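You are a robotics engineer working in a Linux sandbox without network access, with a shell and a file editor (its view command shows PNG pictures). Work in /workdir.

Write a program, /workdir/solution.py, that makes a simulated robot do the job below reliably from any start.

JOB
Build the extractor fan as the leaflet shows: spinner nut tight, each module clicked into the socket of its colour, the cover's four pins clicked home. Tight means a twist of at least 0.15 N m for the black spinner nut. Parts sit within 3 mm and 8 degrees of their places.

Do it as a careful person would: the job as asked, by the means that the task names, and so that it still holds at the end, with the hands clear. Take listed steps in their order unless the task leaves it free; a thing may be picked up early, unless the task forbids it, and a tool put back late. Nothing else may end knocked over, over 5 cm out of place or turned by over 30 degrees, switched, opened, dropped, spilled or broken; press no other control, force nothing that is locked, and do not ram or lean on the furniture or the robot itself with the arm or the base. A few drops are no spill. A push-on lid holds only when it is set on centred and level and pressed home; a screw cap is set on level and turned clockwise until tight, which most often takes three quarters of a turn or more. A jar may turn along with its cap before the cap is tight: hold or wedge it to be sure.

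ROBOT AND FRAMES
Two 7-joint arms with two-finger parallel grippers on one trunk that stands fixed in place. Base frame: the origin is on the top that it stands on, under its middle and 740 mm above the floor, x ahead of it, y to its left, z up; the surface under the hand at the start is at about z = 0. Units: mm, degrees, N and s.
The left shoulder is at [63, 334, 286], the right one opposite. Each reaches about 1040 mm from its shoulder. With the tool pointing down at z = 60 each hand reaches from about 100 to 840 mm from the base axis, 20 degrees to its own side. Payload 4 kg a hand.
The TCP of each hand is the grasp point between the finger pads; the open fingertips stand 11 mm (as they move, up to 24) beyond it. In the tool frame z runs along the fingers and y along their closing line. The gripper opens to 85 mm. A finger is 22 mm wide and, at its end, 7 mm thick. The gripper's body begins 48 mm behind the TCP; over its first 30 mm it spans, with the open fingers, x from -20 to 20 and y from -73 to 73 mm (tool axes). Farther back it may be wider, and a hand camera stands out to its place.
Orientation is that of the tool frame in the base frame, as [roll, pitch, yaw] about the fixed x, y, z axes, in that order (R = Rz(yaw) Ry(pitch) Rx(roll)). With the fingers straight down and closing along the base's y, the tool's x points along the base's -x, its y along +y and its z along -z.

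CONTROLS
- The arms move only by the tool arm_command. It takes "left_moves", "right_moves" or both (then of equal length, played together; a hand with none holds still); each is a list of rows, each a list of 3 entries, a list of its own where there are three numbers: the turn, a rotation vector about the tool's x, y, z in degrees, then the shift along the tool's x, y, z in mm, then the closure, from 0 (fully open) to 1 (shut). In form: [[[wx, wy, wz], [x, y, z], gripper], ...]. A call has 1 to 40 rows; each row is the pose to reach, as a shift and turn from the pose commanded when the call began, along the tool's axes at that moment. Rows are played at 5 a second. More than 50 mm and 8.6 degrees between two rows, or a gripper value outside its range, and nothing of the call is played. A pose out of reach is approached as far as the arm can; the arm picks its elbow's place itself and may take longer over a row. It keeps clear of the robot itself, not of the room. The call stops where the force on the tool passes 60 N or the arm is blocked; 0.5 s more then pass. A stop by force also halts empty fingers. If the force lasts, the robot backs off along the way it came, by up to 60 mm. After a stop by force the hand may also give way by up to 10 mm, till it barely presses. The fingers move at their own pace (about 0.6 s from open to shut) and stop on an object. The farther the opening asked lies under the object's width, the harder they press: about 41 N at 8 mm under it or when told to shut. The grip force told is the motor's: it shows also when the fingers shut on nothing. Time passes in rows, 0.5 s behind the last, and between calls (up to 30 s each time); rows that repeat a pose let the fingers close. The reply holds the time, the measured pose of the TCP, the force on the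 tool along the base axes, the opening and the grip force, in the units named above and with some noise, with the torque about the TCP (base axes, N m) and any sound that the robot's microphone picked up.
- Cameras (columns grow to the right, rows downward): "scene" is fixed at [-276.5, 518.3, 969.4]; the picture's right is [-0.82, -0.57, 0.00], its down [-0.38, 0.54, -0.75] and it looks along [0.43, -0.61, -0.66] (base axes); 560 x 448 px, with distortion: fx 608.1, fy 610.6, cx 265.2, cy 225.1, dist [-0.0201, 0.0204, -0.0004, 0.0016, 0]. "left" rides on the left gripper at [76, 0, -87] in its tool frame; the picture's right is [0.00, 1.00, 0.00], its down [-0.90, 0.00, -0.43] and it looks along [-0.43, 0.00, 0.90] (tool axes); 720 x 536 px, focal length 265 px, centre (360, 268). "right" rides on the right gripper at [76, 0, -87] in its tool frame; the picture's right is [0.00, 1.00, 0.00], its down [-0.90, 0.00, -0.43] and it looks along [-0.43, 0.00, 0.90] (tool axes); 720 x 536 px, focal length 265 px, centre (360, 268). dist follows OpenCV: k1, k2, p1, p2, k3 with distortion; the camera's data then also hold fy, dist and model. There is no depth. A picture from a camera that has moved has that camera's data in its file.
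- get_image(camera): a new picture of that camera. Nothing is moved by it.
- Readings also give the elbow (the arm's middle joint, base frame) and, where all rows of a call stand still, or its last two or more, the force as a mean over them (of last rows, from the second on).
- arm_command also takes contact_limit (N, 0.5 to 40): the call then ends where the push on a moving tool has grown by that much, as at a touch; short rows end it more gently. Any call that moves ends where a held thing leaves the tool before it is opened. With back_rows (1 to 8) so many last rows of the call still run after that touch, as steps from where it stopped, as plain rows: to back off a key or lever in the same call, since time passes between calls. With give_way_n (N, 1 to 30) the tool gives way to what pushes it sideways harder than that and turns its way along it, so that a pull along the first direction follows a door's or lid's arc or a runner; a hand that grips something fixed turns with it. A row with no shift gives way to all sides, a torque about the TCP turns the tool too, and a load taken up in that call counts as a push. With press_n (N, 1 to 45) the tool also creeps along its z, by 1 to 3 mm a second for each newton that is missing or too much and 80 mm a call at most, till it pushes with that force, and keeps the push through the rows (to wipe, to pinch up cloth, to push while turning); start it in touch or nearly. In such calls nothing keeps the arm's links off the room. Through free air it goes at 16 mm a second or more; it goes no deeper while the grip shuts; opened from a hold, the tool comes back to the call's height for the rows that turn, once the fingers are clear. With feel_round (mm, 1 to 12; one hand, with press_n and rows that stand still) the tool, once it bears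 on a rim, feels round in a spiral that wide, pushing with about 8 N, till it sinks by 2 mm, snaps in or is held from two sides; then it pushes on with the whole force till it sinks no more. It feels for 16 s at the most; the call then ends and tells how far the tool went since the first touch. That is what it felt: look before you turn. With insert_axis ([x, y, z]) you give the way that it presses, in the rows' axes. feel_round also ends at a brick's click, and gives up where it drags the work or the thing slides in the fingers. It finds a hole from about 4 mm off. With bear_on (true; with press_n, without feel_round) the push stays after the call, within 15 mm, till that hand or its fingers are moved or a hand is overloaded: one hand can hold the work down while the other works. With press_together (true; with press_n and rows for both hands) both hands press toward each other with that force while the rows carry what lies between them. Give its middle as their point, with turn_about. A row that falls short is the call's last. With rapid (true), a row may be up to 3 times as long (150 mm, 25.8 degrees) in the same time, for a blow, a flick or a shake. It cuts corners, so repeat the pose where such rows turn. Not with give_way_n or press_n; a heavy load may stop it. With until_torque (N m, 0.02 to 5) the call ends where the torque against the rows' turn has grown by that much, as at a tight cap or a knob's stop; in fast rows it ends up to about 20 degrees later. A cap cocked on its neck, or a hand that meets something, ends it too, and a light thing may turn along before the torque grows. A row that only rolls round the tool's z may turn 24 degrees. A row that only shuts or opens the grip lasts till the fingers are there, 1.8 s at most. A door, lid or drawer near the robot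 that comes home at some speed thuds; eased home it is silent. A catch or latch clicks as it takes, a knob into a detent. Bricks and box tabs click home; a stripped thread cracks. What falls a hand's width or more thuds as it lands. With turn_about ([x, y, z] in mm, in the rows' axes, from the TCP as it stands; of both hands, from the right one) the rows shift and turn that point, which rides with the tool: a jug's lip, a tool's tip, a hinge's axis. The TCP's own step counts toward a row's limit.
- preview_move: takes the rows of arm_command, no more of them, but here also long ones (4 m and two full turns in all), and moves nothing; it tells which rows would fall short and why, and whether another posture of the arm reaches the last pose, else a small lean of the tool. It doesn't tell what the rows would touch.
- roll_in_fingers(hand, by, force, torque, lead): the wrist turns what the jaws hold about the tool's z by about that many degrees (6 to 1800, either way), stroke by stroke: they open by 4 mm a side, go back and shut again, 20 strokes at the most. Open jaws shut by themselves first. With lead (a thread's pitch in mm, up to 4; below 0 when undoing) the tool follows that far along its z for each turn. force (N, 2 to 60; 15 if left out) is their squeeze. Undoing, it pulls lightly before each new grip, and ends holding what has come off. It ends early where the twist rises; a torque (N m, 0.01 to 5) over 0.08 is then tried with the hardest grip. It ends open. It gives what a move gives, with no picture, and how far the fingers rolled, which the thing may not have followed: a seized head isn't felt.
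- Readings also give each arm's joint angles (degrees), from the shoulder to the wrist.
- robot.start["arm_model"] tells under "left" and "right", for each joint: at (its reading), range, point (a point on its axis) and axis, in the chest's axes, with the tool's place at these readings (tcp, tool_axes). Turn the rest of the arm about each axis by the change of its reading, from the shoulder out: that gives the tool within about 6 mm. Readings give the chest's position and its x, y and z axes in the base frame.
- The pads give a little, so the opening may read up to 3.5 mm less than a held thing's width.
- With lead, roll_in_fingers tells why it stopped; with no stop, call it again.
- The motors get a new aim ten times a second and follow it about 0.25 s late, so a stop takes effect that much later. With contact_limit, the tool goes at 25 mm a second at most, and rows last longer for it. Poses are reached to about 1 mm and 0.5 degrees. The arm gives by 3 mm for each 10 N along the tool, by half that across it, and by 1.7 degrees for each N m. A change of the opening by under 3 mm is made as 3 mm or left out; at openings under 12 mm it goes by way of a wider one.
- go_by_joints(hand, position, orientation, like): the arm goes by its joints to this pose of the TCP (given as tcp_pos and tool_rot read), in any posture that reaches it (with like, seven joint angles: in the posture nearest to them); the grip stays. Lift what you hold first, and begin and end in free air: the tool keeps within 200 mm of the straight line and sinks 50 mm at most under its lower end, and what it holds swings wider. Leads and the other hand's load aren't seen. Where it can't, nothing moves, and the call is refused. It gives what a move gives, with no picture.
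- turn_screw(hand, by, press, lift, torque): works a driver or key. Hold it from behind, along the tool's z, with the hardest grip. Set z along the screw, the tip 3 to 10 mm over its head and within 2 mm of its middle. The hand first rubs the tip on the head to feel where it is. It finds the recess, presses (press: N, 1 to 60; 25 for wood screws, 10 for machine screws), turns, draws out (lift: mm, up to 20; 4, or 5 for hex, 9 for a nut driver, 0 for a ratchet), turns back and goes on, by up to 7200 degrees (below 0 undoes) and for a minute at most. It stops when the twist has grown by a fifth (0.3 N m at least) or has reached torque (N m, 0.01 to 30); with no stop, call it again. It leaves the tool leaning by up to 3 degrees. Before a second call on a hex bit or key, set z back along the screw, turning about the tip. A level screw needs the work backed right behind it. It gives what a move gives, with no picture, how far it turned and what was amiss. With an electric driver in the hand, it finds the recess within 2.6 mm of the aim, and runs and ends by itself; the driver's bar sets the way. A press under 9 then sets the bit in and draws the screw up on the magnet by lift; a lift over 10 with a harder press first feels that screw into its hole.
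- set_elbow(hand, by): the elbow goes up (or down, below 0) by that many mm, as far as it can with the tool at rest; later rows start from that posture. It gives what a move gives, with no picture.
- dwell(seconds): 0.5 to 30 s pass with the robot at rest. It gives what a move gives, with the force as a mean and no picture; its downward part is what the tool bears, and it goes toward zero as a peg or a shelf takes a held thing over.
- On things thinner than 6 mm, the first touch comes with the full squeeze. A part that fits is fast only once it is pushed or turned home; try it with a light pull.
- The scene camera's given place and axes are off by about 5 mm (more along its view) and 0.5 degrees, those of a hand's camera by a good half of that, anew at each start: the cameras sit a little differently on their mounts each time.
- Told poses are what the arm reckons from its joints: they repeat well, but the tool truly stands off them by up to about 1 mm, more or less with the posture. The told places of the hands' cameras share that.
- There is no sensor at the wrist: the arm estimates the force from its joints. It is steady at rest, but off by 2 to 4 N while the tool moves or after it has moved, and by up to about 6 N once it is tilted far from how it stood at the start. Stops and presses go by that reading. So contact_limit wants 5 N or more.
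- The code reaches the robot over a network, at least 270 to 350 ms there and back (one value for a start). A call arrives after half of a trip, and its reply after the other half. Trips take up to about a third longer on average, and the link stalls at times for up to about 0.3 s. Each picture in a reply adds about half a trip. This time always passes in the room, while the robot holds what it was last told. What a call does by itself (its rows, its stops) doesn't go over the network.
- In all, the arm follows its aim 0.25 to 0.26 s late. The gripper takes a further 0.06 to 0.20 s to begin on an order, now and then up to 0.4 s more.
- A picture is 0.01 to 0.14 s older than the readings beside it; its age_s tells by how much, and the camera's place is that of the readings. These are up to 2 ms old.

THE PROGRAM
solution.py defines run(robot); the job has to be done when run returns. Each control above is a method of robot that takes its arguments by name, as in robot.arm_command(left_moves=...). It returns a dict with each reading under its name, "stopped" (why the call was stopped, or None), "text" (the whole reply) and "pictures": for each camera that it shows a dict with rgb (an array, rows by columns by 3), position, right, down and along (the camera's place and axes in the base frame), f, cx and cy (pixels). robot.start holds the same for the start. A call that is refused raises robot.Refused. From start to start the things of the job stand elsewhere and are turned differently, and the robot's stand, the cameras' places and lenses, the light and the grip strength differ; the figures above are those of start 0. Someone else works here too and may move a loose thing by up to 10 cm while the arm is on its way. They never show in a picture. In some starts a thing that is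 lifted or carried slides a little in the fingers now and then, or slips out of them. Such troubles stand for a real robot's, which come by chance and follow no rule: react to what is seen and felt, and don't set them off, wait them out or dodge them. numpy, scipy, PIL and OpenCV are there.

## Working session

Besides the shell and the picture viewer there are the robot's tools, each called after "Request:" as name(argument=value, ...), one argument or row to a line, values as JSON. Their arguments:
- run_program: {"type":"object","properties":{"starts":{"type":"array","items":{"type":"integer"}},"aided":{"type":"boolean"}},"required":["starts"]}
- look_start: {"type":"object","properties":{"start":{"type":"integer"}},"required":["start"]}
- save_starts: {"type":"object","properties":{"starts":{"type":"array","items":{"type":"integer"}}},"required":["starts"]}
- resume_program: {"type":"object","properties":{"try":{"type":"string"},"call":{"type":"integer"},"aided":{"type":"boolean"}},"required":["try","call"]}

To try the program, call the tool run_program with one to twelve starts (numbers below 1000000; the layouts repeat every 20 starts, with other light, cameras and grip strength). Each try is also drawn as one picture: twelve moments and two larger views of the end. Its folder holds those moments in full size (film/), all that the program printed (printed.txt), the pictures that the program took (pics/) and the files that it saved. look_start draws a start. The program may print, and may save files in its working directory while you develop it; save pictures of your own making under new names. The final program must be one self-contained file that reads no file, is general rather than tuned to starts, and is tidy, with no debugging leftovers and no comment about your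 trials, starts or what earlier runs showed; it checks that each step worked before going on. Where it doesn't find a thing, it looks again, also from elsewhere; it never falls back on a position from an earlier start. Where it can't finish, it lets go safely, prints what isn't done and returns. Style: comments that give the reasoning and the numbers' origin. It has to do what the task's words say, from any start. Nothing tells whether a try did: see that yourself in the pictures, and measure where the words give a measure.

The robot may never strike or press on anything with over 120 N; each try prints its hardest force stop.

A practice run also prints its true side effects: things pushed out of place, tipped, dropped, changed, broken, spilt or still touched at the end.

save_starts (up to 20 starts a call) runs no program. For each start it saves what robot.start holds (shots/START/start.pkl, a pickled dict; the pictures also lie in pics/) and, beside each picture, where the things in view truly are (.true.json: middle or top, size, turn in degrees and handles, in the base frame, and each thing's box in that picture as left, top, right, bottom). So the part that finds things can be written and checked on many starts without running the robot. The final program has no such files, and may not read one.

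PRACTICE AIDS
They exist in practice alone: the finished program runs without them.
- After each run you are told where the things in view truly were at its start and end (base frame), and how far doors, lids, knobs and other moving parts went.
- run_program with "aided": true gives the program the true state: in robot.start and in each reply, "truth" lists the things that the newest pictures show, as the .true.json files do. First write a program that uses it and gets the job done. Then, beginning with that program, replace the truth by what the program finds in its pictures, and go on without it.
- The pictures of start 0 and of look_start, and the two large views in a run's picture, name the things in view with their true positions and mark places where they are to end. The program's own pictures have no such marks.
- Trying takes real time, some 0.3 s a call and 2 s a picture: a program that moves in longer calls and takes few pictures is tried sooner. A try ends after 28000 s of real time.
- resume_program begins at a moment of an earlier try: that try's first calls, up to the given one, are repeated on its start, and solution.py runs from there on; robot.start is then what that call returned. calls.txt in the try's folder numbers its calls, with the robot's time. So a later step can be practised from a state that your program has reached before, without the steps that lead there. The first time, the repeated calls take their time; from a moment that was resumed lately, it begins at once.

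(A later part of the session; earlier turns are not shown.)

```bash
cd /workdir; wc -l src/*.py; cat src/1_geometry.py src/2_kit.py
```

```text
  140 src/1_geometry.py
  104 src/2_kit.py
  294 src/3_seeing.py
  212 src/4_hand.py
  618 src/5_job.py
 1368 total
"""Builds the extractor fan: motor, impeller, nut, four modules, cover, four pins.

Every part is found by its colour, measured by fitting its outline to the hand cameras' pictures,
measured again in the fingers just over its place, and set in by touch. Lengths are in mm, angles
in degrees; a pose is a 4 x 4 matrix in the base frame unless said otherwise.
"""
from dataclasses import dataclass
from itertools import product

import cv2
import numpy as np
from numpy.linalg import inv, norm
from scipy.spatial import ConvexHull
from scipy.spatial.transform import Rotation


class Setback(Exception):
    """A step didn't work out; it may be tried again."""


# ------------------------------------------------------------------------------------- geometry

def frame(shift=(0, 0, 0), turn=(0, 0, 0)):
    """The pose of a shift and a rotation vector."""
    pose = np.eye(4)
    pose[:3, :3] = Rotation.from_rotvec(np.array(turn, float), degrees=True).as_matrix()
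    pose[:3, 3] = shift
    return pose


def turn_of(pose):
    return Rotation.from_matrix(pose[:3, :3]).as_rotvec(degrees=True)


def apply(pose, points):
    return np.asarray(points, float) @ pose[:3, :3].T + pose[:3, 3]


def spun(pose, angle):
    """The pose turned about its own z."""
    return pose @ frame(turn=(0, 0, angle))


def raised(pose, height):
    return frame((0, 0, height)) @ pose


def bearing(vector):
    return np.degrees(np.arctan2(vector[1], vector[0]))


def yaw_of(pose):
    """The turn about the vertical, read off the y axis, which stays level when a tool leans."""
    return bearing(pose[:3, 1]) - 90


def tilt_of(pose):
    return np.degrees(np.arccos(np.clip(pose[2, 2], -1, 1)))


def wrap(angle, period=360):
    return (angle + period / 2) % period - period / 2


def near(pose, other, distance, angle):
    between = inv(pose) @ other
    return norm(between[:3, 3]) < distance and norm(turn_of(between)) < angle


def ramp(value, low, high):
    return np.clip((value - low) / (high - low), 0, 1)


def box(length, width, bottom, top, bevel=0.0):
    return np.array([(i * (length / 2 - a), j * (width / 2 - b), z)
                     for i, j in product((-1, 1), repeat=2)
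                     for a, b, c in ((0, bevel, bevel), (bevel, 0, bevel), (bevel, bevel, 0))
                     for z in (bottom + c, top - c)])


def lathe(profile, at=(0, 0), sides=24):
    """The corners of a round body, from (radius, height) pairs."""
    return np.array([(at[0] + r * np.cos(a), at[1] + r * np.sin(a), z) for r, z in profile
                     for a in np.arange(sides) * 2 * np.pi / sides])


def disc(radius, height, at=(0, 0)):
    """A thin disc, to stand for a hole or for the sheen on a flat top."""
    return lathe([(radius, height), (radius, height + 0.05)], at)


class Shape:
    """A body made of convex pieces, each given as (stuff, corners)."""

    def __init__(self, pieces):
        self.stuff = np.array([stuff for stuff, _ in pieces])
        self.corners = np.vstack([corners for _, corners in pieces])
        planes, edges, owner, self.first = [], [], [], []
        for piece, (_, corners) in enumerate(pieces):
            hull = ConvexHull(corners)
            self.first.append(sum(map(len, planes)))
            planes.append(np.unique(hull.equations.round(5), axis=0))
            for face, side in product(range(len(hull.simplices)), range(3)):
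                other = hull.neighbors[face, side]
                normals = hull.equations[[face, other], :3]
                if face < other and norm(normals[0] - normals[1]) > 1e-4:
                    edges.append([*corners[np.delete(hull.simplices[face], side)], *normals])
                    owner.append(piece)
        self.planes, self.edges, self.owner = np.vstack(planes), np.array(edges), np.array(owner)

    def gap(self, points):
        """How near the nearest of the points comes (a lower bound; below 0 inside)."""
        beyond = points @ self.planes[:, :3].T + self.planes[:, 3]
        return np.maximum.reduceat(beyond, self.first, axis=1).min()

    def cast(self, eye, points):
        """For the rays from eye to points: the share of the way to the first hit, and its stuff."""
        rate = (points - eye) @ self.planes[:, :3].T
        rate[abs(rate) < 1e-9] = 1e-9
        way = -(self.planes[:, :3] @ eye + self.planes[:, 3]) / rate
        enter = np.maximum.reduceat(np.where(rate < 0, way, 0), self.first, axis=1)
        leave = np.minimum.reduceat(np.where(rate > 0, way, np.inf), self.first, axis=1)
        enter[enter >= leave] = np.inf
        return enter.min(1), self.stuff[enter.argmin(1)]

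    def outline(self, eye, spacing):
        """Points on the pieces' silhouettes, spacing radians apart, with outward normals and stuff."""
        a, b, one, other = self.edges.transpose(1, 0, 2)
        rim = (((eye - a) * one).sum(1) > 0) != (((eye - a) * other).sum(1) > 0)
        a, b, away, owner = a[rim], b[rim], (one + other)[rim], self.owner[rim]
        out = np.cross(b - a, a - eye)
        size = np.maximum(norm(out, axis=1), 1e-9)
        out *= (np.sign((out * away).sum(1)) / size)[:, None]
        span = size / ((a - eye) ** 2).sum(1)
        stops = np.arange(spacing / 2, span.sum() - 1e-9, spacing)
        edge = np.searchsorted(span.cumsum(), stops)
        share = (span.cumsum()[edge] - stops) / span[edge]
        return a[edge] + share[:, None] * (b - a)[edge], out[edge], self.stuff[owner[edge]]


# -------------------------------------------------------------------------------------- the kit
# The sizes were measured on the parts from several camera views. The housing's frame lies in the
# middle of its plate's top; a part's frame lies in the middle of its foot.

SOCKETS = {'red': (-58, -56), 'green': (58, -56), 'orange': (-58, 56), 'blue': (58, 56)}
POSTS = [(66, 0), (0, 66), (-66, 0), (0, -66)]
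PLATE_HEIGHT = 44       # of the plate's top over the work board, on its two blocks
SOCKET_HEIGHT = 7.4
POST_HEIGHT = 36
COVER_TOP = 42
BUILT_HEIGHT = 61       # nothing stands higher over the plate than a pin that is not yet pressed
THREAD_PITCH = 1.25


def housing_shape():
    ring = lathe([(1, 0)], sides=16)
    duct, edge = 46 * ring, 80 * ring / abs(ring).max(1, keepdims=True)
    pieces = [('plain', np.array([rim[j] + (0, 0, z) for rim in (duct, edge) for j in (k - 1, k)
                                  for z in (-3, 0)])) for k in range(16)]       # the plate
    pieces += [('plain', box(43, 43, -43, -26))]                                # the motor's seat
    pieces += [('plain', box(124, 26, -PLATE_HEIGHT, -3) + (0, y, 0)) for y in (-67, 67)]
    wall = [(23.7, 29.6, 0), (23.7, 29.6, SOCKET_HEIGHT), (20.6, 26.6, SOCKET_HEIGHT),
            (19, 25, 6.6), (19, 25, 0)]
    signs = [(1, 1), (-1, 1), (-1, -1), (1, -1), (1, 1)]
    for (colour, (x, y)), side in product(SOCKETS.items(), range(4)):
        pieces.append((colour, np.array([(x + i * length / 2, y + j * width / 2, z)
                                         for length, width, z in wall for i, j in signs[side:side + 2]])))
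    pieces += [('plain', lathe([(7.5, 0), (7.5, POST_HEIGHT)], post, 12)) for post in POSTS]
    return Shape(pieces)


def impeller_shape():
    rim = [(14, 7), (36.8, 13.7), (38.8, 13.4), (40.3, 11.7), (43.1, 0.5)]
    blade = apply(frame((0, 0, 5.9), (17.5, 0, 0)),
                  [(r, side * half, z) for r, half in rim for side in (-1, 1) for z in (-0.8, 0.8)])
    return Shape([('teal', lathe([(16, 0), (16, 23)])), ('hole', disc(4.25, 23))]
                 + [('teal', apply(frame(turn=(0, 0, 30 + 60 * k)), blade)) for k in range(6)])


HOUSING = housing_shape()
IMPELLER = impeller_shape()
MOTOR = Shape([('black', box(36, 36, 0, 20, 0.3)), ('orange', lathe([(16.3, 20), (16.3, 29)])),
               ('steel', lathe([(10.1, 29), (10.1, 33)])),
               ('steel', lathe([(4, 33), (4, 64.5), (3, 65.5)], sides=12))])
NUT = Shape([('black', lathe([(13, 0), (13, 11.5), (9, 16)])), ('sheen', disc(9, 16))])
COVER = Shape([('white', box(167.2, 167.2, 0, COVER_TOP)), ('plain', lathe([(17, COVER_TOP), (17, 57)]))]
              + [('hole', disc(4, COVER_TOP, post)) for post in POSTS])
PIN = Shape([('grey', lathe([(9, 18), (9, 26.2), (7.3, 28)])),
             ('grey', lathe([(1.8, 0), (3, 3), (3, 18)], sides=12))])
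RACK = Shape([('plain', box(175, 26, 0, 19.7))])
PIN_IN_RACK = Shape([('grey', lathe([(9, 18), (9, 26.2), (7.3, 28)])), ('plain', lathe([(14, 0), (14, 18)]))])


@dataclass(eq=False)
class Part:
    name: str
    shape: Shape
    patches: list       # what it is searched by, as (colour, radius, height); its own colour first
    period: float       # it looks the same after this turn; 0 if round
    grip: float         # the fingertips' height over its foot when it is held from above
    waist: float        # where they cross its axis when it is held aslant, having fallen over
    widths: tuple       # its width there: one if round, else along its y and its x
    home: tuple         # its place in the housing's frame
    entry: float        # so far over its place it meets what guides it
    loose: float = 0    # so far over its place it stops until it is screwed or pressed home
    pose: np.ndarray = None     # where it was last seen
    upset: bool = False         # it has been handled, so it needn't stand on the board any more
    clicked: bool = False
    seat: np.ndarray = None     # once it is fitted: its pose in the housing's frame

    @property
    def colour(self):
        return self.patches[0][0]

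    @property
    def height(self):
        return self.shape.corners[:, 2].max()

    @property
    def middle(self):
        return 0, 0, self.patches[0][2]

    @property
    def fallen(self):
        return tilt_of(self.pose) > 25

    def goes_in(self, held):
        """Whether it can be set in as it is held. A pin can't be stood up first, so it goes in aslant."""
        return not self.fallen or (self.shape is PIN and abs(lean_against(held)) < 60)


def kit():
    """The parts in the leaflet's order."""
    parts = [Part('motor', MOTOR, [('orange', 20, 26), ('steel', 10, 33)], 90, 36.5, 50, (8,), (0, 0, -40), 14),
             Part('impeller', IMPELLER, [('teal', 34, 10)], 60, 14, 18, (32,), (0, 0, -7), 33),
             Part('nut', NUT, [('black', 13, 10), ('steel', 13, 10)], 0, 2.6, 7, (26,), (0, 0, 16), 10, 7)]
    parts += [Part(f'{colour} module', Shape([(colour, box(18, 24, 0, 26, 0.6))]), [(colour, 14, 15)],
                   180, 12, 15, (24, 18), (*at, 0), SOCKET_HEIGHT, 6.3) for colour, at in SOCKETS.items()]
    parts += [Part('cover', COVER, [('white', 83, COVER_TOP)], 180, 44.5, 52, (34,), (0, 0, -3), 39)]
    parts += [Part(f'pin {number}', PIN, [('grey', 9, 24)], 0, 19.5, 21, (18,), (*post, 23), 16, 10)
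              for number, post in enumerate(POSTS, 1)]
    return parts
```

```bash
cd /workdir; cat src/3_seeing.py
```

```text
# --------------------------------------------------------------------------------------- seeing
# Colours are compared as logarithms of red, green and blue, so that brightness drops out.

# Directions of the strong colours in the plane (log red/green, log green/blue).
HUES = {'red': (1, 0), 'brown': (0.92, 0.39), 'orange': (0.72, 0.69), 'green': (-0.64, 0.77),
        'teal': (-1, 0), 'blue': (-0.47, -0.88)}

# For each stuff, mixes of the log colours; at its outline at least one of them falls outward,
# whether the brown board, wood, white plastic or the impeller lies behind.
CUES = {'red': [(1, -1, 0)], 'orange': [(1, 0, -1)], 'green': [(-0.5, 1, -0.5)], 'blue': [(-1, 0, 1)],
        'teal': [(-1, 1, 0)], 'white': [(0.4, 0.4, 0.5)], 'steel': [(-1, 0, 1)],
        'black': [(-1.5, 0, 0.5), (-1, 0, 1), (0.7, -1, 0)], 'grey': [(-1.2, -0.3, 0.6), (-1, 0, 1)],
        'hole': [(-0.7, -0.7, -0.7)], 'sheen': [(0.7, 0.7, 0.7)]}

# Pictures are searched as plan views of the table in front of the robot, in cells of 2 mm.
CELL, PLAN_CORNER, PLAN_SIZE = 2.0, np.array([60.0, -800.0]), (330, 700)
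FINGER_ROW = 292        # the fingers fill a hand camera's picture from this row down


def to_cell(xy):
    return (np.asarray(xy)[..., :2] - PLAN_CORNER) / CELL


def to_place(cell):
    return np.asarray(cell) * CELL + PLAN_CORNER


PLAN_PLACES = to_place(np.stack(np.meshgrid(*map(np.arange, PLAN_SIZE)), -1))


def blur(plan, sigma):
    return cv2.GaussianBlur(np.float32(plan), (0, 0), sigma / CELL)


def peaks(plan, least, count):
    """The places of a plan's highest local peaks."""
    plan = np.float32(plan)
    rows, columns = np.nonzero((plan >= cv2.dilate(plan, np.ones((9, 9)))) & (plan > least))
    return [to_place((columns[k], rows[k])) for k in np.argsort(-plan[rows, columns])[:count]]


class View:
    """A hand camera's picture. hides lists what rides in front of it, as (shape, pose)."""

    def __init__(self, picture, mount, hides):
        self.rgb = np.asarray(picture['rgb'], np.float32)
        self.focal = picture['f']
        self.centre = np.array([picture['cx'], picture['cy']]) - 0.5
        told = frame(picture['position'])
        told[:3, :3] = Rotation.from_matrix(
            np.transpose([picture['right'], picture['down'], picture['along']])).as_matrix()
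        self.pose, self.hides = told @ mount, hides
        self.tint = np.zeros(3, np.float32)

    def pixels(self, points):
        seen = apply(inv(self.pose), points)
        return self.focal * seen[..., :2] / np.maximum(seen[..., 2:], 1e-3) + self.centre

    def sample(self, pixels):
        pixels = np.float32(pixels)
        return cv2.remap(self.rgb, pixels[..., 0], pixels[..., 1], cv2.INTER_LINEAR,
                         borderMode=cv2.BORDER_REPLICATE)

    def logs(self, rgb):
        return np.log(rgb + 12) - self.tint     # the 12 keeps the grain in black parts small

    def plan(self, level):
        """The log colours on a level plane, and which of its cells the picture shows."""
        pixels = self.pixels(np.dstack([PLAN_PLACES, np.full(PLAN_SIZE[::-1], level)]))
        shown = ((pixels > 0) & (pixels < (self.rgb.shape[1] - 1, FINGER_ROW))).all(-1)
        return self.logs(self.sample(np.clip(pixels, -1, 1e4))), shown

    def visible_outline(self, shape, pose, others):
        """The shape's outline as far as it shows: points, outward normals, stuff, and its share."""
        eye = apply(inv(pose), self.pose[:3, 3])
        points, out, stuff = shape.outline(eye, 2 / self.focal)
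        out = out * norm(points - eye, axis=1, keepdims=True) / self.focal    # one pixel long
        keep = np.isin(stuff, list(CUES)) & (shape.cast(eye, points - 0.6 * out)[1] == stuff)
        for beyond in (0.3, 1.5):
            way, behind = shape.cast(eye, points + beyond * out)
            keep &= np.isinf(way) | ((way > 0.97) & (behind != stuff))
        whole = max(keep.sum(), 1)
        points, out, stuff = apply(pose, points[keep]), out[keep] @ pose[:3, :3].T, stuff[keep]
        pixels = self.pixels(points)
        keep = ((pixels > 4) & (pixels < np.subtract(self.rgb.shape[1::-1], 5))).all(1)
        for (other, where), side in product([*others, *self.hides], (-2, 2)):
            back = inv(where)
            way, behind = other.cast(apply(back, self.pose[:3, 3]), apply(back, points + side * out))
            keep &= np.isinf(way) | ((way > 0.99) & (behind != stuff) & (behind != 'hole'))
        return points[keep], out[keep], stuff[keep], keep.sum() / whole

    def shows_colour(self, shape, pose, others, colour):
        """Whether a shape has its own colour just inside its outline."""
        points, out, stuff, _ = self.visible_outline(shape, pose, others)
        inside = (points - 2 * out)[stuff == colour]
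        return len(inside) > 0 and np.median(likeness(self.logs(self.sample(self.pixels(inside)[None])), colour)) > 0.14

    def edges(self, points, out, stuff, reach):
        """Searches across an outline, reach pixels each way, for the edge in the picture.

        Gives the edge's offset in pixels, whether it is a clear one, and how the outline moves
        across itself in pixels for each mm that its point moves.
        """
        pixels = self.pixels(points)
        ray = points - self.pose[:3, 3]
        along = self.pixels(points + 0.01 * np.cross(ray, out)) - pixels
        along /= norm(along, axis=1, keepdims=True)
        across = along[:, ::-1] * (1, -1)
        across *= np.sign(((self.pixels(points + out) - pixels) * across).sum(1, keepdims=True))
        steps = np.arange(-reach - 2, reach + 2.01, 0.5)
        line = pixels[:, None] + steps[:, None] * across[:, None]
        profile = sum(self.sample(line + k * along[:, None]) for k in (-1, 0, 1)) / 3
        cue = np.einsum('psc,pkc->psk', self.logs(profile), [(CUES[name] * 3)[:3] for name in stuff])
        fall = (cue[:, 2:-6] - cue[:, 6:-2]).max(2)
        best = (fall * (1 - 0.4 * (steps[4:-4] / reach) ** 2)).argmax(1)
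        each = np.arange(len(points))
        # A blurred edge lies where the two colours beside it mix half and half.
        window = profile[each[:, None], best[:, None] + np.arange(9)]
        window -= window[:, -2:].mean(1, keepdims=True)
        step = window[:, :2].mean(1)
        inside = np.einsum('psc,pc->ps', window, step) / np.maximum((step ** 2).sum(1), 1)[:, None]
        offset = steps[best + 4] + 0.5 * (np.clip(inside, 0, 1).sum(1) - 4.5)
        slope = np.column_stack([across * self.focal, -(across * (pixels - self.centre)).sum(1)])
        slope = slope @ self.pose[:3, :3].T / (ray @ self.pose[:3, 2])[:, None]
        return offset, fall[each, best] > 0.08, slope


def likeness(logs, colour):
    """How strongly log colours lean toward a named colour; 0 for other colours."""
    warm, yellow = logs[..., 0] - logs[..., 1], logs[..., 1] - logs[..., 2]
    if colour not in HUES:      # black and grey have less colour than the board, which has 0.22
        return np.maximum(0.3 - np.hypot(warm, yellow), 0)
    a, b = HUES[colour]
    return np.maximum(a * warm + b * yellow - 1.2 * abs(a * yellow - b * warm), 0)


@dataclass
class Match:
    pose: np.ndarray
    support: float      # the share of the visible outline that lies on edges, in the worst view
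    overall: float      # the same over all views
    shown: float        # the share of the outline that is visible, in the best view
    mount: np.ndarray   # the correction to the camera's mount, if one was asked for


def fit(shape, pose, views, leeway, reaches=(6, 4, 2.5, 2), others=(), axes=None, mount=0):
    """Moves a shape until its outline lies on the pictures' edges (robust Gauss-Newton).

    leeway is how far the pose may be off: three shifts and three turns, along axes (a pose; else
    the shape's own). mount is the same for the camera's mount. others may hide the shape.
    """
    def levers(points, slope, about):
        turning = np.radians(np.cross(points - about[:3, 3], slope))
        return np.hstack([slope @ about[:3, :3], turning @ about[:3, :3]])

    # The 13th unknown is the third of a pixel by which blur and glare swell or shrink an outline.
    stiffness = np.maximum(np.r_[leeway, np.ones(6) * mount, 0.3], 1e-4) ** -2.0
    pivot = np.eye(4) if axes is None else inv(pose) @ axes
    moved, correction = np.zeros(13), np.eye(4)
    for reach in reaches:
        found, shown = [], 0
        for number, view in enumerate(views):
            points, out, stuff, share = view.visible_outline(shape, pose, others)
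            if len(points) >= 10:
                offsets, clear, slope = view.edges(points, out, stuff, reach)
                ones = np.ones(len(points))
                rows = np.c_[levers(points, slope, pose @ pivot), -levers(points, slope, view.pose), ones]
                # Neighbouring points err alike, so a view counts as 80 points at the most.
                found.append((rows, offsets, clear * min(1, 80 / len(points)), stuff, number * ones))
                shown = max(shown, share)
        if not found:
            return Match(pose, 0, 0, 0, correction)
        rows, offsets, trust, stuff, source = map(np.concatenate, zip(*found))
        step = np.zeros(13)
        for scale in np.geomspace(reach / 2, 0.4, 8):
            weighted = rows.T * (trust / (1 + ((offsets - rows @ step) / scale) ** 2))
            step = np.linalg.solve(weighted @ rows + np.diag(stiffness), weighted @ offsets - stiffness * moved)
        moved[:12] += step[:12]
        pose = pose @ pivot @ frame(step[:3], step[3:6]) @ inv(pivot)
        shift = frame(step[6:9], step[9:12])
        correction = correction @ shift
        for view in views:
            view.pose = view.pose @ shift
    agrees = (trust > 0) & (abs(offsets - rows @ step) < 1)
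    counts = agrees | (stuff != 'sheen')    # a sheen depends on the light and may be missing
    support = min(agrees[source == k].sum() / max(counts[source == k].sum(), 1) for k in set(source))
    return Match(pose, support, agrees.sum() / max(counts.sum(), 1), shown, correction)


def spot_pattern(marks, least, level):
    """The pose at which each of several plans answers at its own offset; marks are (plan, offset)."""
    pose = None
    for yaw in range(0, 360, 4):
        score = np.inf
        for plan, at in marks:
            x, y, _ = apply(frame(turn=(0, 0, yaw)), (*at, 0)) / CELL
            score = np.minimum(score, np.roll(plan, (-round(y), -round(x)), (0, 1)))
        if score.max() > least:
            least, pose = score.max(), frame((*peaks(score, 0, 1)[0], level), (0, 0, yaw))
    return pose


def spot_housing(view, level):
    """A rough pose of the housing, from its four coloured sockets."""
    logs, shown = view.plan(level + SOCKET_HEIGHT / 2)
    marks = []
    for colour, at in SOCKETS.items():
        # The top-hat keeps the sockets' thin walls and drops wide patches such as the board.
        walls = cv2.morphologyEx(blur(likeness(logs, colour), 1.5), cv2.MORPH_TOPHAT, np.ones((7, 7)))
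        marks.append((blur(walls * shown, 9), at))
    return spot_pattern(marks, 0.004, level)


def spot_cover(view, level):
    """A rough pose of the cover, from its four holes; the louvres run along its y."""
    logs, shown = view.plan(level + COVER_TOP)
    bright = blur(logs.mean(2), 1)
    ring = cv2.circle(np.zeros((9, 9), np.uint8), (4, 4), 4, 1)
    spots = blur(cv2.dilate((cv2.erode(bright, ring) - bright) * shown, np.ones((3, 3))), 2)
    pose = spot_pattern([(spots, at) for at in POSTS], 0.1, level)
    if pose is None:
        return None
    lines = np.array([[(x, y, COVER_TOP) for x in range(-40, 41)] for y in (-30, 30)])
    return max((pose, spun(pose, 90)),
               key=lambda way: view.sample(view.pixels(apply(way, lines))).std(1).sum())


def spot_board(views, level):
    """The four corners of the brown work board."""
    brown = 0
    for view in views:
        logs, shown = view.plan(level)
        brown = np.maximum(brown, blur(likeness(logs, 'brown') * shown, 4))
    _, labels, sizes, _ = cv2.connectedComponentsWithStats(np.uint8(brown > 0.11))
    if len(sizes) < 2:
        return None
    cells = np.argwhere(labels == 1 + sizes[1:, cv2.CC_STAT_AREA].argmax())[:, ::-1]
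    return to_place(cv2.boxPoints(cv2.minAreaRect(np.float32(cells))))


def patches_in(view, colour, radius, level):
    """A plan of a level that is high where a view shows a patch of a colour and radius."""
    logs, shown = view.plan(level)
    if colour in ('grey', 'steel'):     # cooler than the wood, board or coil around it
        like = 2 * (logs[..., 2] - logs[..., 0])
    elif colour == 'dark':
        like = -2 * logs.mean(2)
    else:   # The board has a likeness of 0.1 to several colours; with the cap, glare hardly matters.
        like = ramp(likeness(logs, colour), 0.12, 0.3)
    sigma = 0.7 * radius
    (yy, xy), (_, xx) = map(np.gradient, np.gradient(blur(like * shown, sigma) / (blur(shown, sigma) + 1e-3)))
    # The lesser curvature is high on a patch, but not along an edge or a line.
    curvature = (-(xx + yy) / 2 - np.hypot((xx - yy) / 2, xy)) * (sigma / CELL) ** 2
    return blur(curvature.clip(0) * shown, radius / 2)


def spot_part(view, part, level, region):
    """Rough poses at which the part may stand on a level, within a region of the plan."""
    if part.shape is COVER:
        return [pose for pose in [spot_cover(view, level)] if pose is not None]
    turns = np.arange(0, part.period, 30 if part.period > 60 else 20) if part.period else [0]
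    return [frame((*at, level), (0, 0, yaw)) for colour, radius, height in part.patches
            for at in peaks(patches_in(view, colour, radius, level + height) * region, 0.02, 10) for yaw in turns]


def spot_fallen(views, part, levels, region):
    """Rough poses at which a part may lie, any way up, where two views at least show a patch like it."""
    colour, radius, height = part.patches[0]
    spots = []
    for cue in [colour] + ['dark'] * (colour not in HUES):      # on grey or white, it has no other
        answers = np.array([np.sort([patches_in(view, cue, radius, level) for view in views], axis=0)[-2]
                            for level in levels])
        for at in peaks(answers.max(0) * region, 0.02, 6):
            column, row = to_cell(at).astype(int)
            spots.append((*at, levels[answers[:, row, column].argmax()]))
    rests = [(yaw, slant, 0) for slant in (0, 180) for yaw in np.arange(0, part.period or 1, 30)]
    if part.height > radius:
        rests += product(range(0, 360, 30), [90], (0, 90)[:len(part.widths)])
    return [frame(at, (0, 0, yaw)) @ spun(frame(turn=(0, slant, 0)), spin) @ frame((0, 0, -height))
            for at in spots for yaw, slant, spin in rests]


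def lettering(views, part, pose):
    """How clearly the face that is taken for a module's top bears the white lettering."""
    face = apply(pose, [[(x, y, part.height) for y in range(-8, 9)] for x in (-6, -1.5, 0, 1.5, 6)])
    found = [0]
    for view in views:
        sight = view.pose[:3, 3] - face[2, 8]
        if sight @ pose[:3, 2] > 0.25 * norm(sight):
            weakest = view.logs(view.sample(view.pixels(face))).min(2)
            found.append(weakest[1:4].mean() - weakest[[0, 4]].mean(1).max())
    return max(found)
```

```bash
cd /workdir; cat src/4_hand.py
```

```text
# ---------------------------------------------------------------------------------------- hands

CAMERA = np.array([76, 0, -87])     # in the tool's frame
# Points on the underside of the camera, round the gripper's body and round the wrist.
BODY = np.array([*product((65, 100), (-45, 0, 45), [-70]), *product((-45, 45), (-45, 45), (-130, -200, -310))])
WRIST = 309.5                       # from the TCP back to the wrist's centre (from arm_model)
REACH = (260, 715)                  # from shoulder to wrist, with the elbow 4 degrees off its stops


def tip_length(width):
    """How far the fingertips stand beyond the TCP: they swing on links 57 mm long."""
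    return np.sqrt(57.15 ** 2 - (width / 2 - 6.5) ** 2) - 33.4


def tool_pose(at, yaw, lean=0):
    """Fingers down, the camera opposite to the yaw's bearing; a lean lowers the camera."""
    return frame(at, (0, 0, yaw)) @ frame(turn=(0, 180 - lean, 0))


def finger_corners(width):
    """The convex pieces of both fingers in the tool's frame: pad, back, inner and outer link."""
    face, tip = width / 2, tip_length(width)
    pieces = [[(11, face, tip), (11, face + 8, tip), (11, face, tip - 38), (11, face + 8, tip - 38)],
              [(8, face + 8, tip - 6), (8, face + 14, tip - 10), (15, face + 8, -48), (15, face + 31, -40)],
              [(20, face, tip - 40), (20, face + 16, tip - 40), (20, 0, -55), (20, 30, -55)],
              [(14, face + 8, tip - 52), (14, face + 26, tip - 47), (14, 50, -88), (14, 73, -78)]]
    return [np.array([(i * x, side * y, z) for x, y, z in piece for i in (-1, 1)])
            for piece in pieces for side in (-1, 1)]


def hand_points(width):
    """Points all over the fingers, and on the rest of the hand, in the tool's frame."""
    return np.vstack([BODY] + [(piece[:, None] + piece)[np.triu_indices(8)] / 2 for piece in finger_corners(width)])


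def lean_against(held):
    """The tool's lean when what it holds is upright."""
    return np.degrees(np.arctan2(-held[0, 2], -held[2, 2]))


def grips(part):
    """The ways to hold a part across its axis with the closing line level: (cost, tool pose, width)."""
    round_part = len(part.widths) == 1
    first = bearing(part.pose[2]) if round_part and part.fallen else 0
    leans = (-50, -45, -35, 0, 35, 40) if part.fallen else (0, 10, 20, -10, 30, -20)
    for lean, turn in product(leans, range(0, 360, 15 if round_part else 90)):
        side, width = spun(part.pose, first + turn), part.widths[turn // 90 % len(part.widths)]
        against = wrap(lean + np.degrees(np.arctan2(-side[2, 0], side[2, 2])))
        if abs(side[2, 1]) > 0.45:
            continue
        # A leaning finger dips with one corner; the part then sits 4 mm nearer to that corner.
        height = part.waist if part.fallen else part.grip + 7 * abs(np.sin(np.radians(against)))
        pose = side @ frame((0, 0, height), (0, 180 - against, 0)) @ frame((-4 * np.sign(lean), 0, -tip_length(width)))
        yield abs(against) / 3 + 30 * abs(side[2, 1]), pose, width


class Hand:
    """One arm with its gripper and camera."""

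    def __init__(self, robot, side):
        self.robot, self.side = robot, side
        model = robot.start['arm_model'][side]
        self.shoulder = np.add(robot.start['chest position'], (*model['point'][0][:2], 0))
        self.outward = np.sign(self.shoulder[1])
        # +1 if the last joint's reading grows with the tool's yaw
        self.sense = -np.sign(np.dot(model['axis'][6], model['tool_axes'][2]))
        self.mount, self.tint = np.eye(4), None
        self.closure = 0.0
        self.load = self.held = None    # the part in the fingers, and its pose in the tool's frame
        self.heard = ''
        self.balked = []                # poses that the arm failed to reach
        self.read(robot.start)

    def call(self, control, **arguments):
        try:
            return getattr(self.robot, control)(**arguments)
        except self.robot.Refused as refusal:
            raise Setback(f'{control} was refused: {refusal}') from None

    def read(self, reply, aim=None):
        """Takes in a reply; aim is the pose that the call commanded, if that is known."""
        self.pose = frame(reply[f'{self.side}_tcp_pos'])
        self.pose[:3, :3] = Rotation.from_euler('xyz', reply[f'{self.side}_tool_rot'],
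                                                degrees=True).as_matrix()
        # Rows count from the commanded pose. In free air the true one scatters round it by 0.3 mm,
        # under a push it stays behind, and a stop or a shortfall brings the two together again.
        miss = np.eye(4) if aim is None else inv(self.pose) @ aim
        cut_short = reply['stopped'] or 'out of reach' in reply['text']
        keep = 0.7 if norm(miss[:3, 3]) < 1.5 else 0 if cut_short else 1
        self.aim = self.pose @ frame(keep * miss[:3, 3], keep * turn_of(miss))
        self.width = reply[f'{self.side}_grip_width']
        self.joints = reply[f'{self.side}_joint angles']
        self.heard += reply.get('heard') or ''
        stopped = reply['stopped'] or ''
        if self.load and ('left the tool' in stopped or self.width < min(self.load.widths) - 5):
            lost, self.load = self.load, None
            lost.pose = self.pose @ self.held
            raise Setback(f'the {lost.name} slipped out of the fingers')
        return stopped

    def bearing(self, point):
        return bearing(point[:2] - self.shoulder[:2])

    def rest(self, y):
        """An easy pose high over the table."""
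        at = np.array([390, y, 280])
        return tool_pose(at, self.bearing(at) + 180)

    def strain(self, pose):
        """How awkward a pose is for this arm; infinite if it can't take it."""
        wrist = apply(pose, (0, 0, -WRIST))
        # The last joint is at its middle with the camera turned away from the shoulder.
        twist = abs(wrap(yaw_of(pose) - self.bearing(wrist) - 180))
        reach, from_other_arm = norm(wrist - self.shoulder), norm(wrist[:2] - self.shoulder[:2] * (1, -1))
        if twist > 135 or from_other_arm < 150 or not REACH[0] < reach < REACH[1]:
            return np.inf
        folded = 1 - ramp(reach, REACH[0], REACH[0] + 70)     # it then swings its elbow far to move
        failures = sum(near(pose, other, 60, 35) for other in self.balked)
        return (twist / 90) ** 2 + 2 * folded + 6 * failures

    def play(self, poses, **options):
        """Plays poses as rows, 20 a call so that none turns by half a circle. Tells why it stopped."""
        for first in range(0, len(poses), 20):
            batch = poses[first:first + 20]
            steps = [inv(self.aim) @ pose for pose in batch]
            rows = [[turn_of(step).tolist(), step[:3, 3].tolist(), self.closure] for step in steps]
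            reply = self.call('arm_command', **{f'{self.side}_moves': rows}, **options)
            stopped = self.read(reply, None if 'press_n' in options else batch[-1])
            if stopped:
                return stopped
            if not options and not near(self.pose, batch[-1], 8, 5):
                return 'it fell short'
        return ''

    def move(self, *goals, pace=40):
        """Goes through free air to the goals in straight lines, pace mm a row."""
        poses, here, joint = [], self.aim, self.joints[6]
        for goal in goals:
            # Turn the way round that keeps the last joint within its range.
            swing = wrap(self.bearing(goal[:3, 3]) - self.bearing(here[:3, 3]))
            turn = min(wrap(yaw_of(goal) - yaw_of(here)) + np.array([0, -360, 360]),
                       key=lambda angle: abs(joint + self.sense * (angle - swing)))
            joint += self.sense * (turn - swing)
            rest = turn_of(inv(here) @ frame(turn=(0, 0, -turn)) @ goal)
            shift = goal[:3, 3] - here[:3, 3]
            count = int(max(norm(shift) / pace, (abs(turn) + norm(rest)) / 8)) + 1
            for share in np.arange(1, count + 1) / count:
                poses.append(frame(turn=(0, 0, share * turn)) @ here @ frame(turn=share * rest))
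                poses[-1][:3, 3] = here[:3, 3] + share * shift
            here = goal
        stopped = self.play(poses + [here])
        if stopped:
            self.balked.append(here)
            raise Setback(f'the {self.side} hand did not arrive: {stopped}')

    def raise_elbow(self):
        """Left alone, the elbow drifts sideways from move to move until the shoulder meets its stops."""
        if abs(self.joints[2]) > 25:
            self.read(self.call('set_elbow', hand=self.side, by=200), self.aim)

    def unwind(self):
        """Goes up and to rest by the joints, into the plain posture with the elbow and wrist untwisted."""
        self.rise(max(0, 230 - self.pose[2, 3]), pace=25)
        goal = self.rest(self.pose[1, 3])
        like = [-self.outward * self.bearing(goal[:3, 3]), 20, 0, 90, 0, 70, 0]
        angles = Rotation.from_matrix(goal[:3, :3]).as_euler('xyz', degrees=True)
        self.read(self.call('go_by_joints', hand=self.side, position=goal[:3, 3].tolist(),
                            orientation=angles.tolist(), like=like))

    def rise(self, height, pace=10):
        self.move(raised(self.aim, height), pace=pace)

    def lower(self, depth, force, pace=2):
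        """Goes straight down by depth, or until it bears on something with up to force."""
        count = min(int(abs(depth) / pace) + 1, 20)
        stopped = self.play([raised(self.aim, -depth * (k + 1) / count) for k in range(count)],
                            contact_limit=force)
        bearing_on = self.pose[2, 3] - self.aim[2, 3] > 1.5
        if bearing_on:      # ease off, or the hand would spring down as the fingers open
            self.play([self.pose])
        return bool(stopped) or bearing_on

    def open_to(self, width):
        self.load = None
        self.closure = float(np.clip(1 - width / 85, 0, 1))
        self.play([self.aim] * 2)

    def roll(self, by, **options):
        """Screws what lies between the jaws, which end open. Tells whether its twist stopped that."""
        self.load, stopped = None, ''
        while by >= 6 and not stopped:      # a call lasts a minute at the most
            reply = self.call('roll_in_fingers', hand=self.side, by=by, force=15, lead=THREAD_PITCH,
                              **options)
            stopped = self.read(reply)
            by -= max(reply.get('fingers rolled', 0), 30)
        self.closure = 1 - self.width / 85
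        return 'twist' in stopped

    def look(self):
        fingers = Shape([('plain', corners) for corners in finger_corners(self.width)])
        view = View(self.call('get_image', camera=self.side)['pictures'][self.side], self.mount,
                    [(fingers, self.pose)])
        if self.tint is None:
            # The first picture is a wide one; its brighter parts are the grey table and white things.
            logs = view.logs(view.rgb[:FINGER_ROW].reshape(-1, 3))
            logs = logs[logs.max(1) < np.log(260)]
            bright = logs[logs.mean(1) > np.median(logs.mean(1))]
            self.tint = np.median(bright - bright.mean(1, keepdims=True), axis=0)
        view.tint = self.tint
        return view
```

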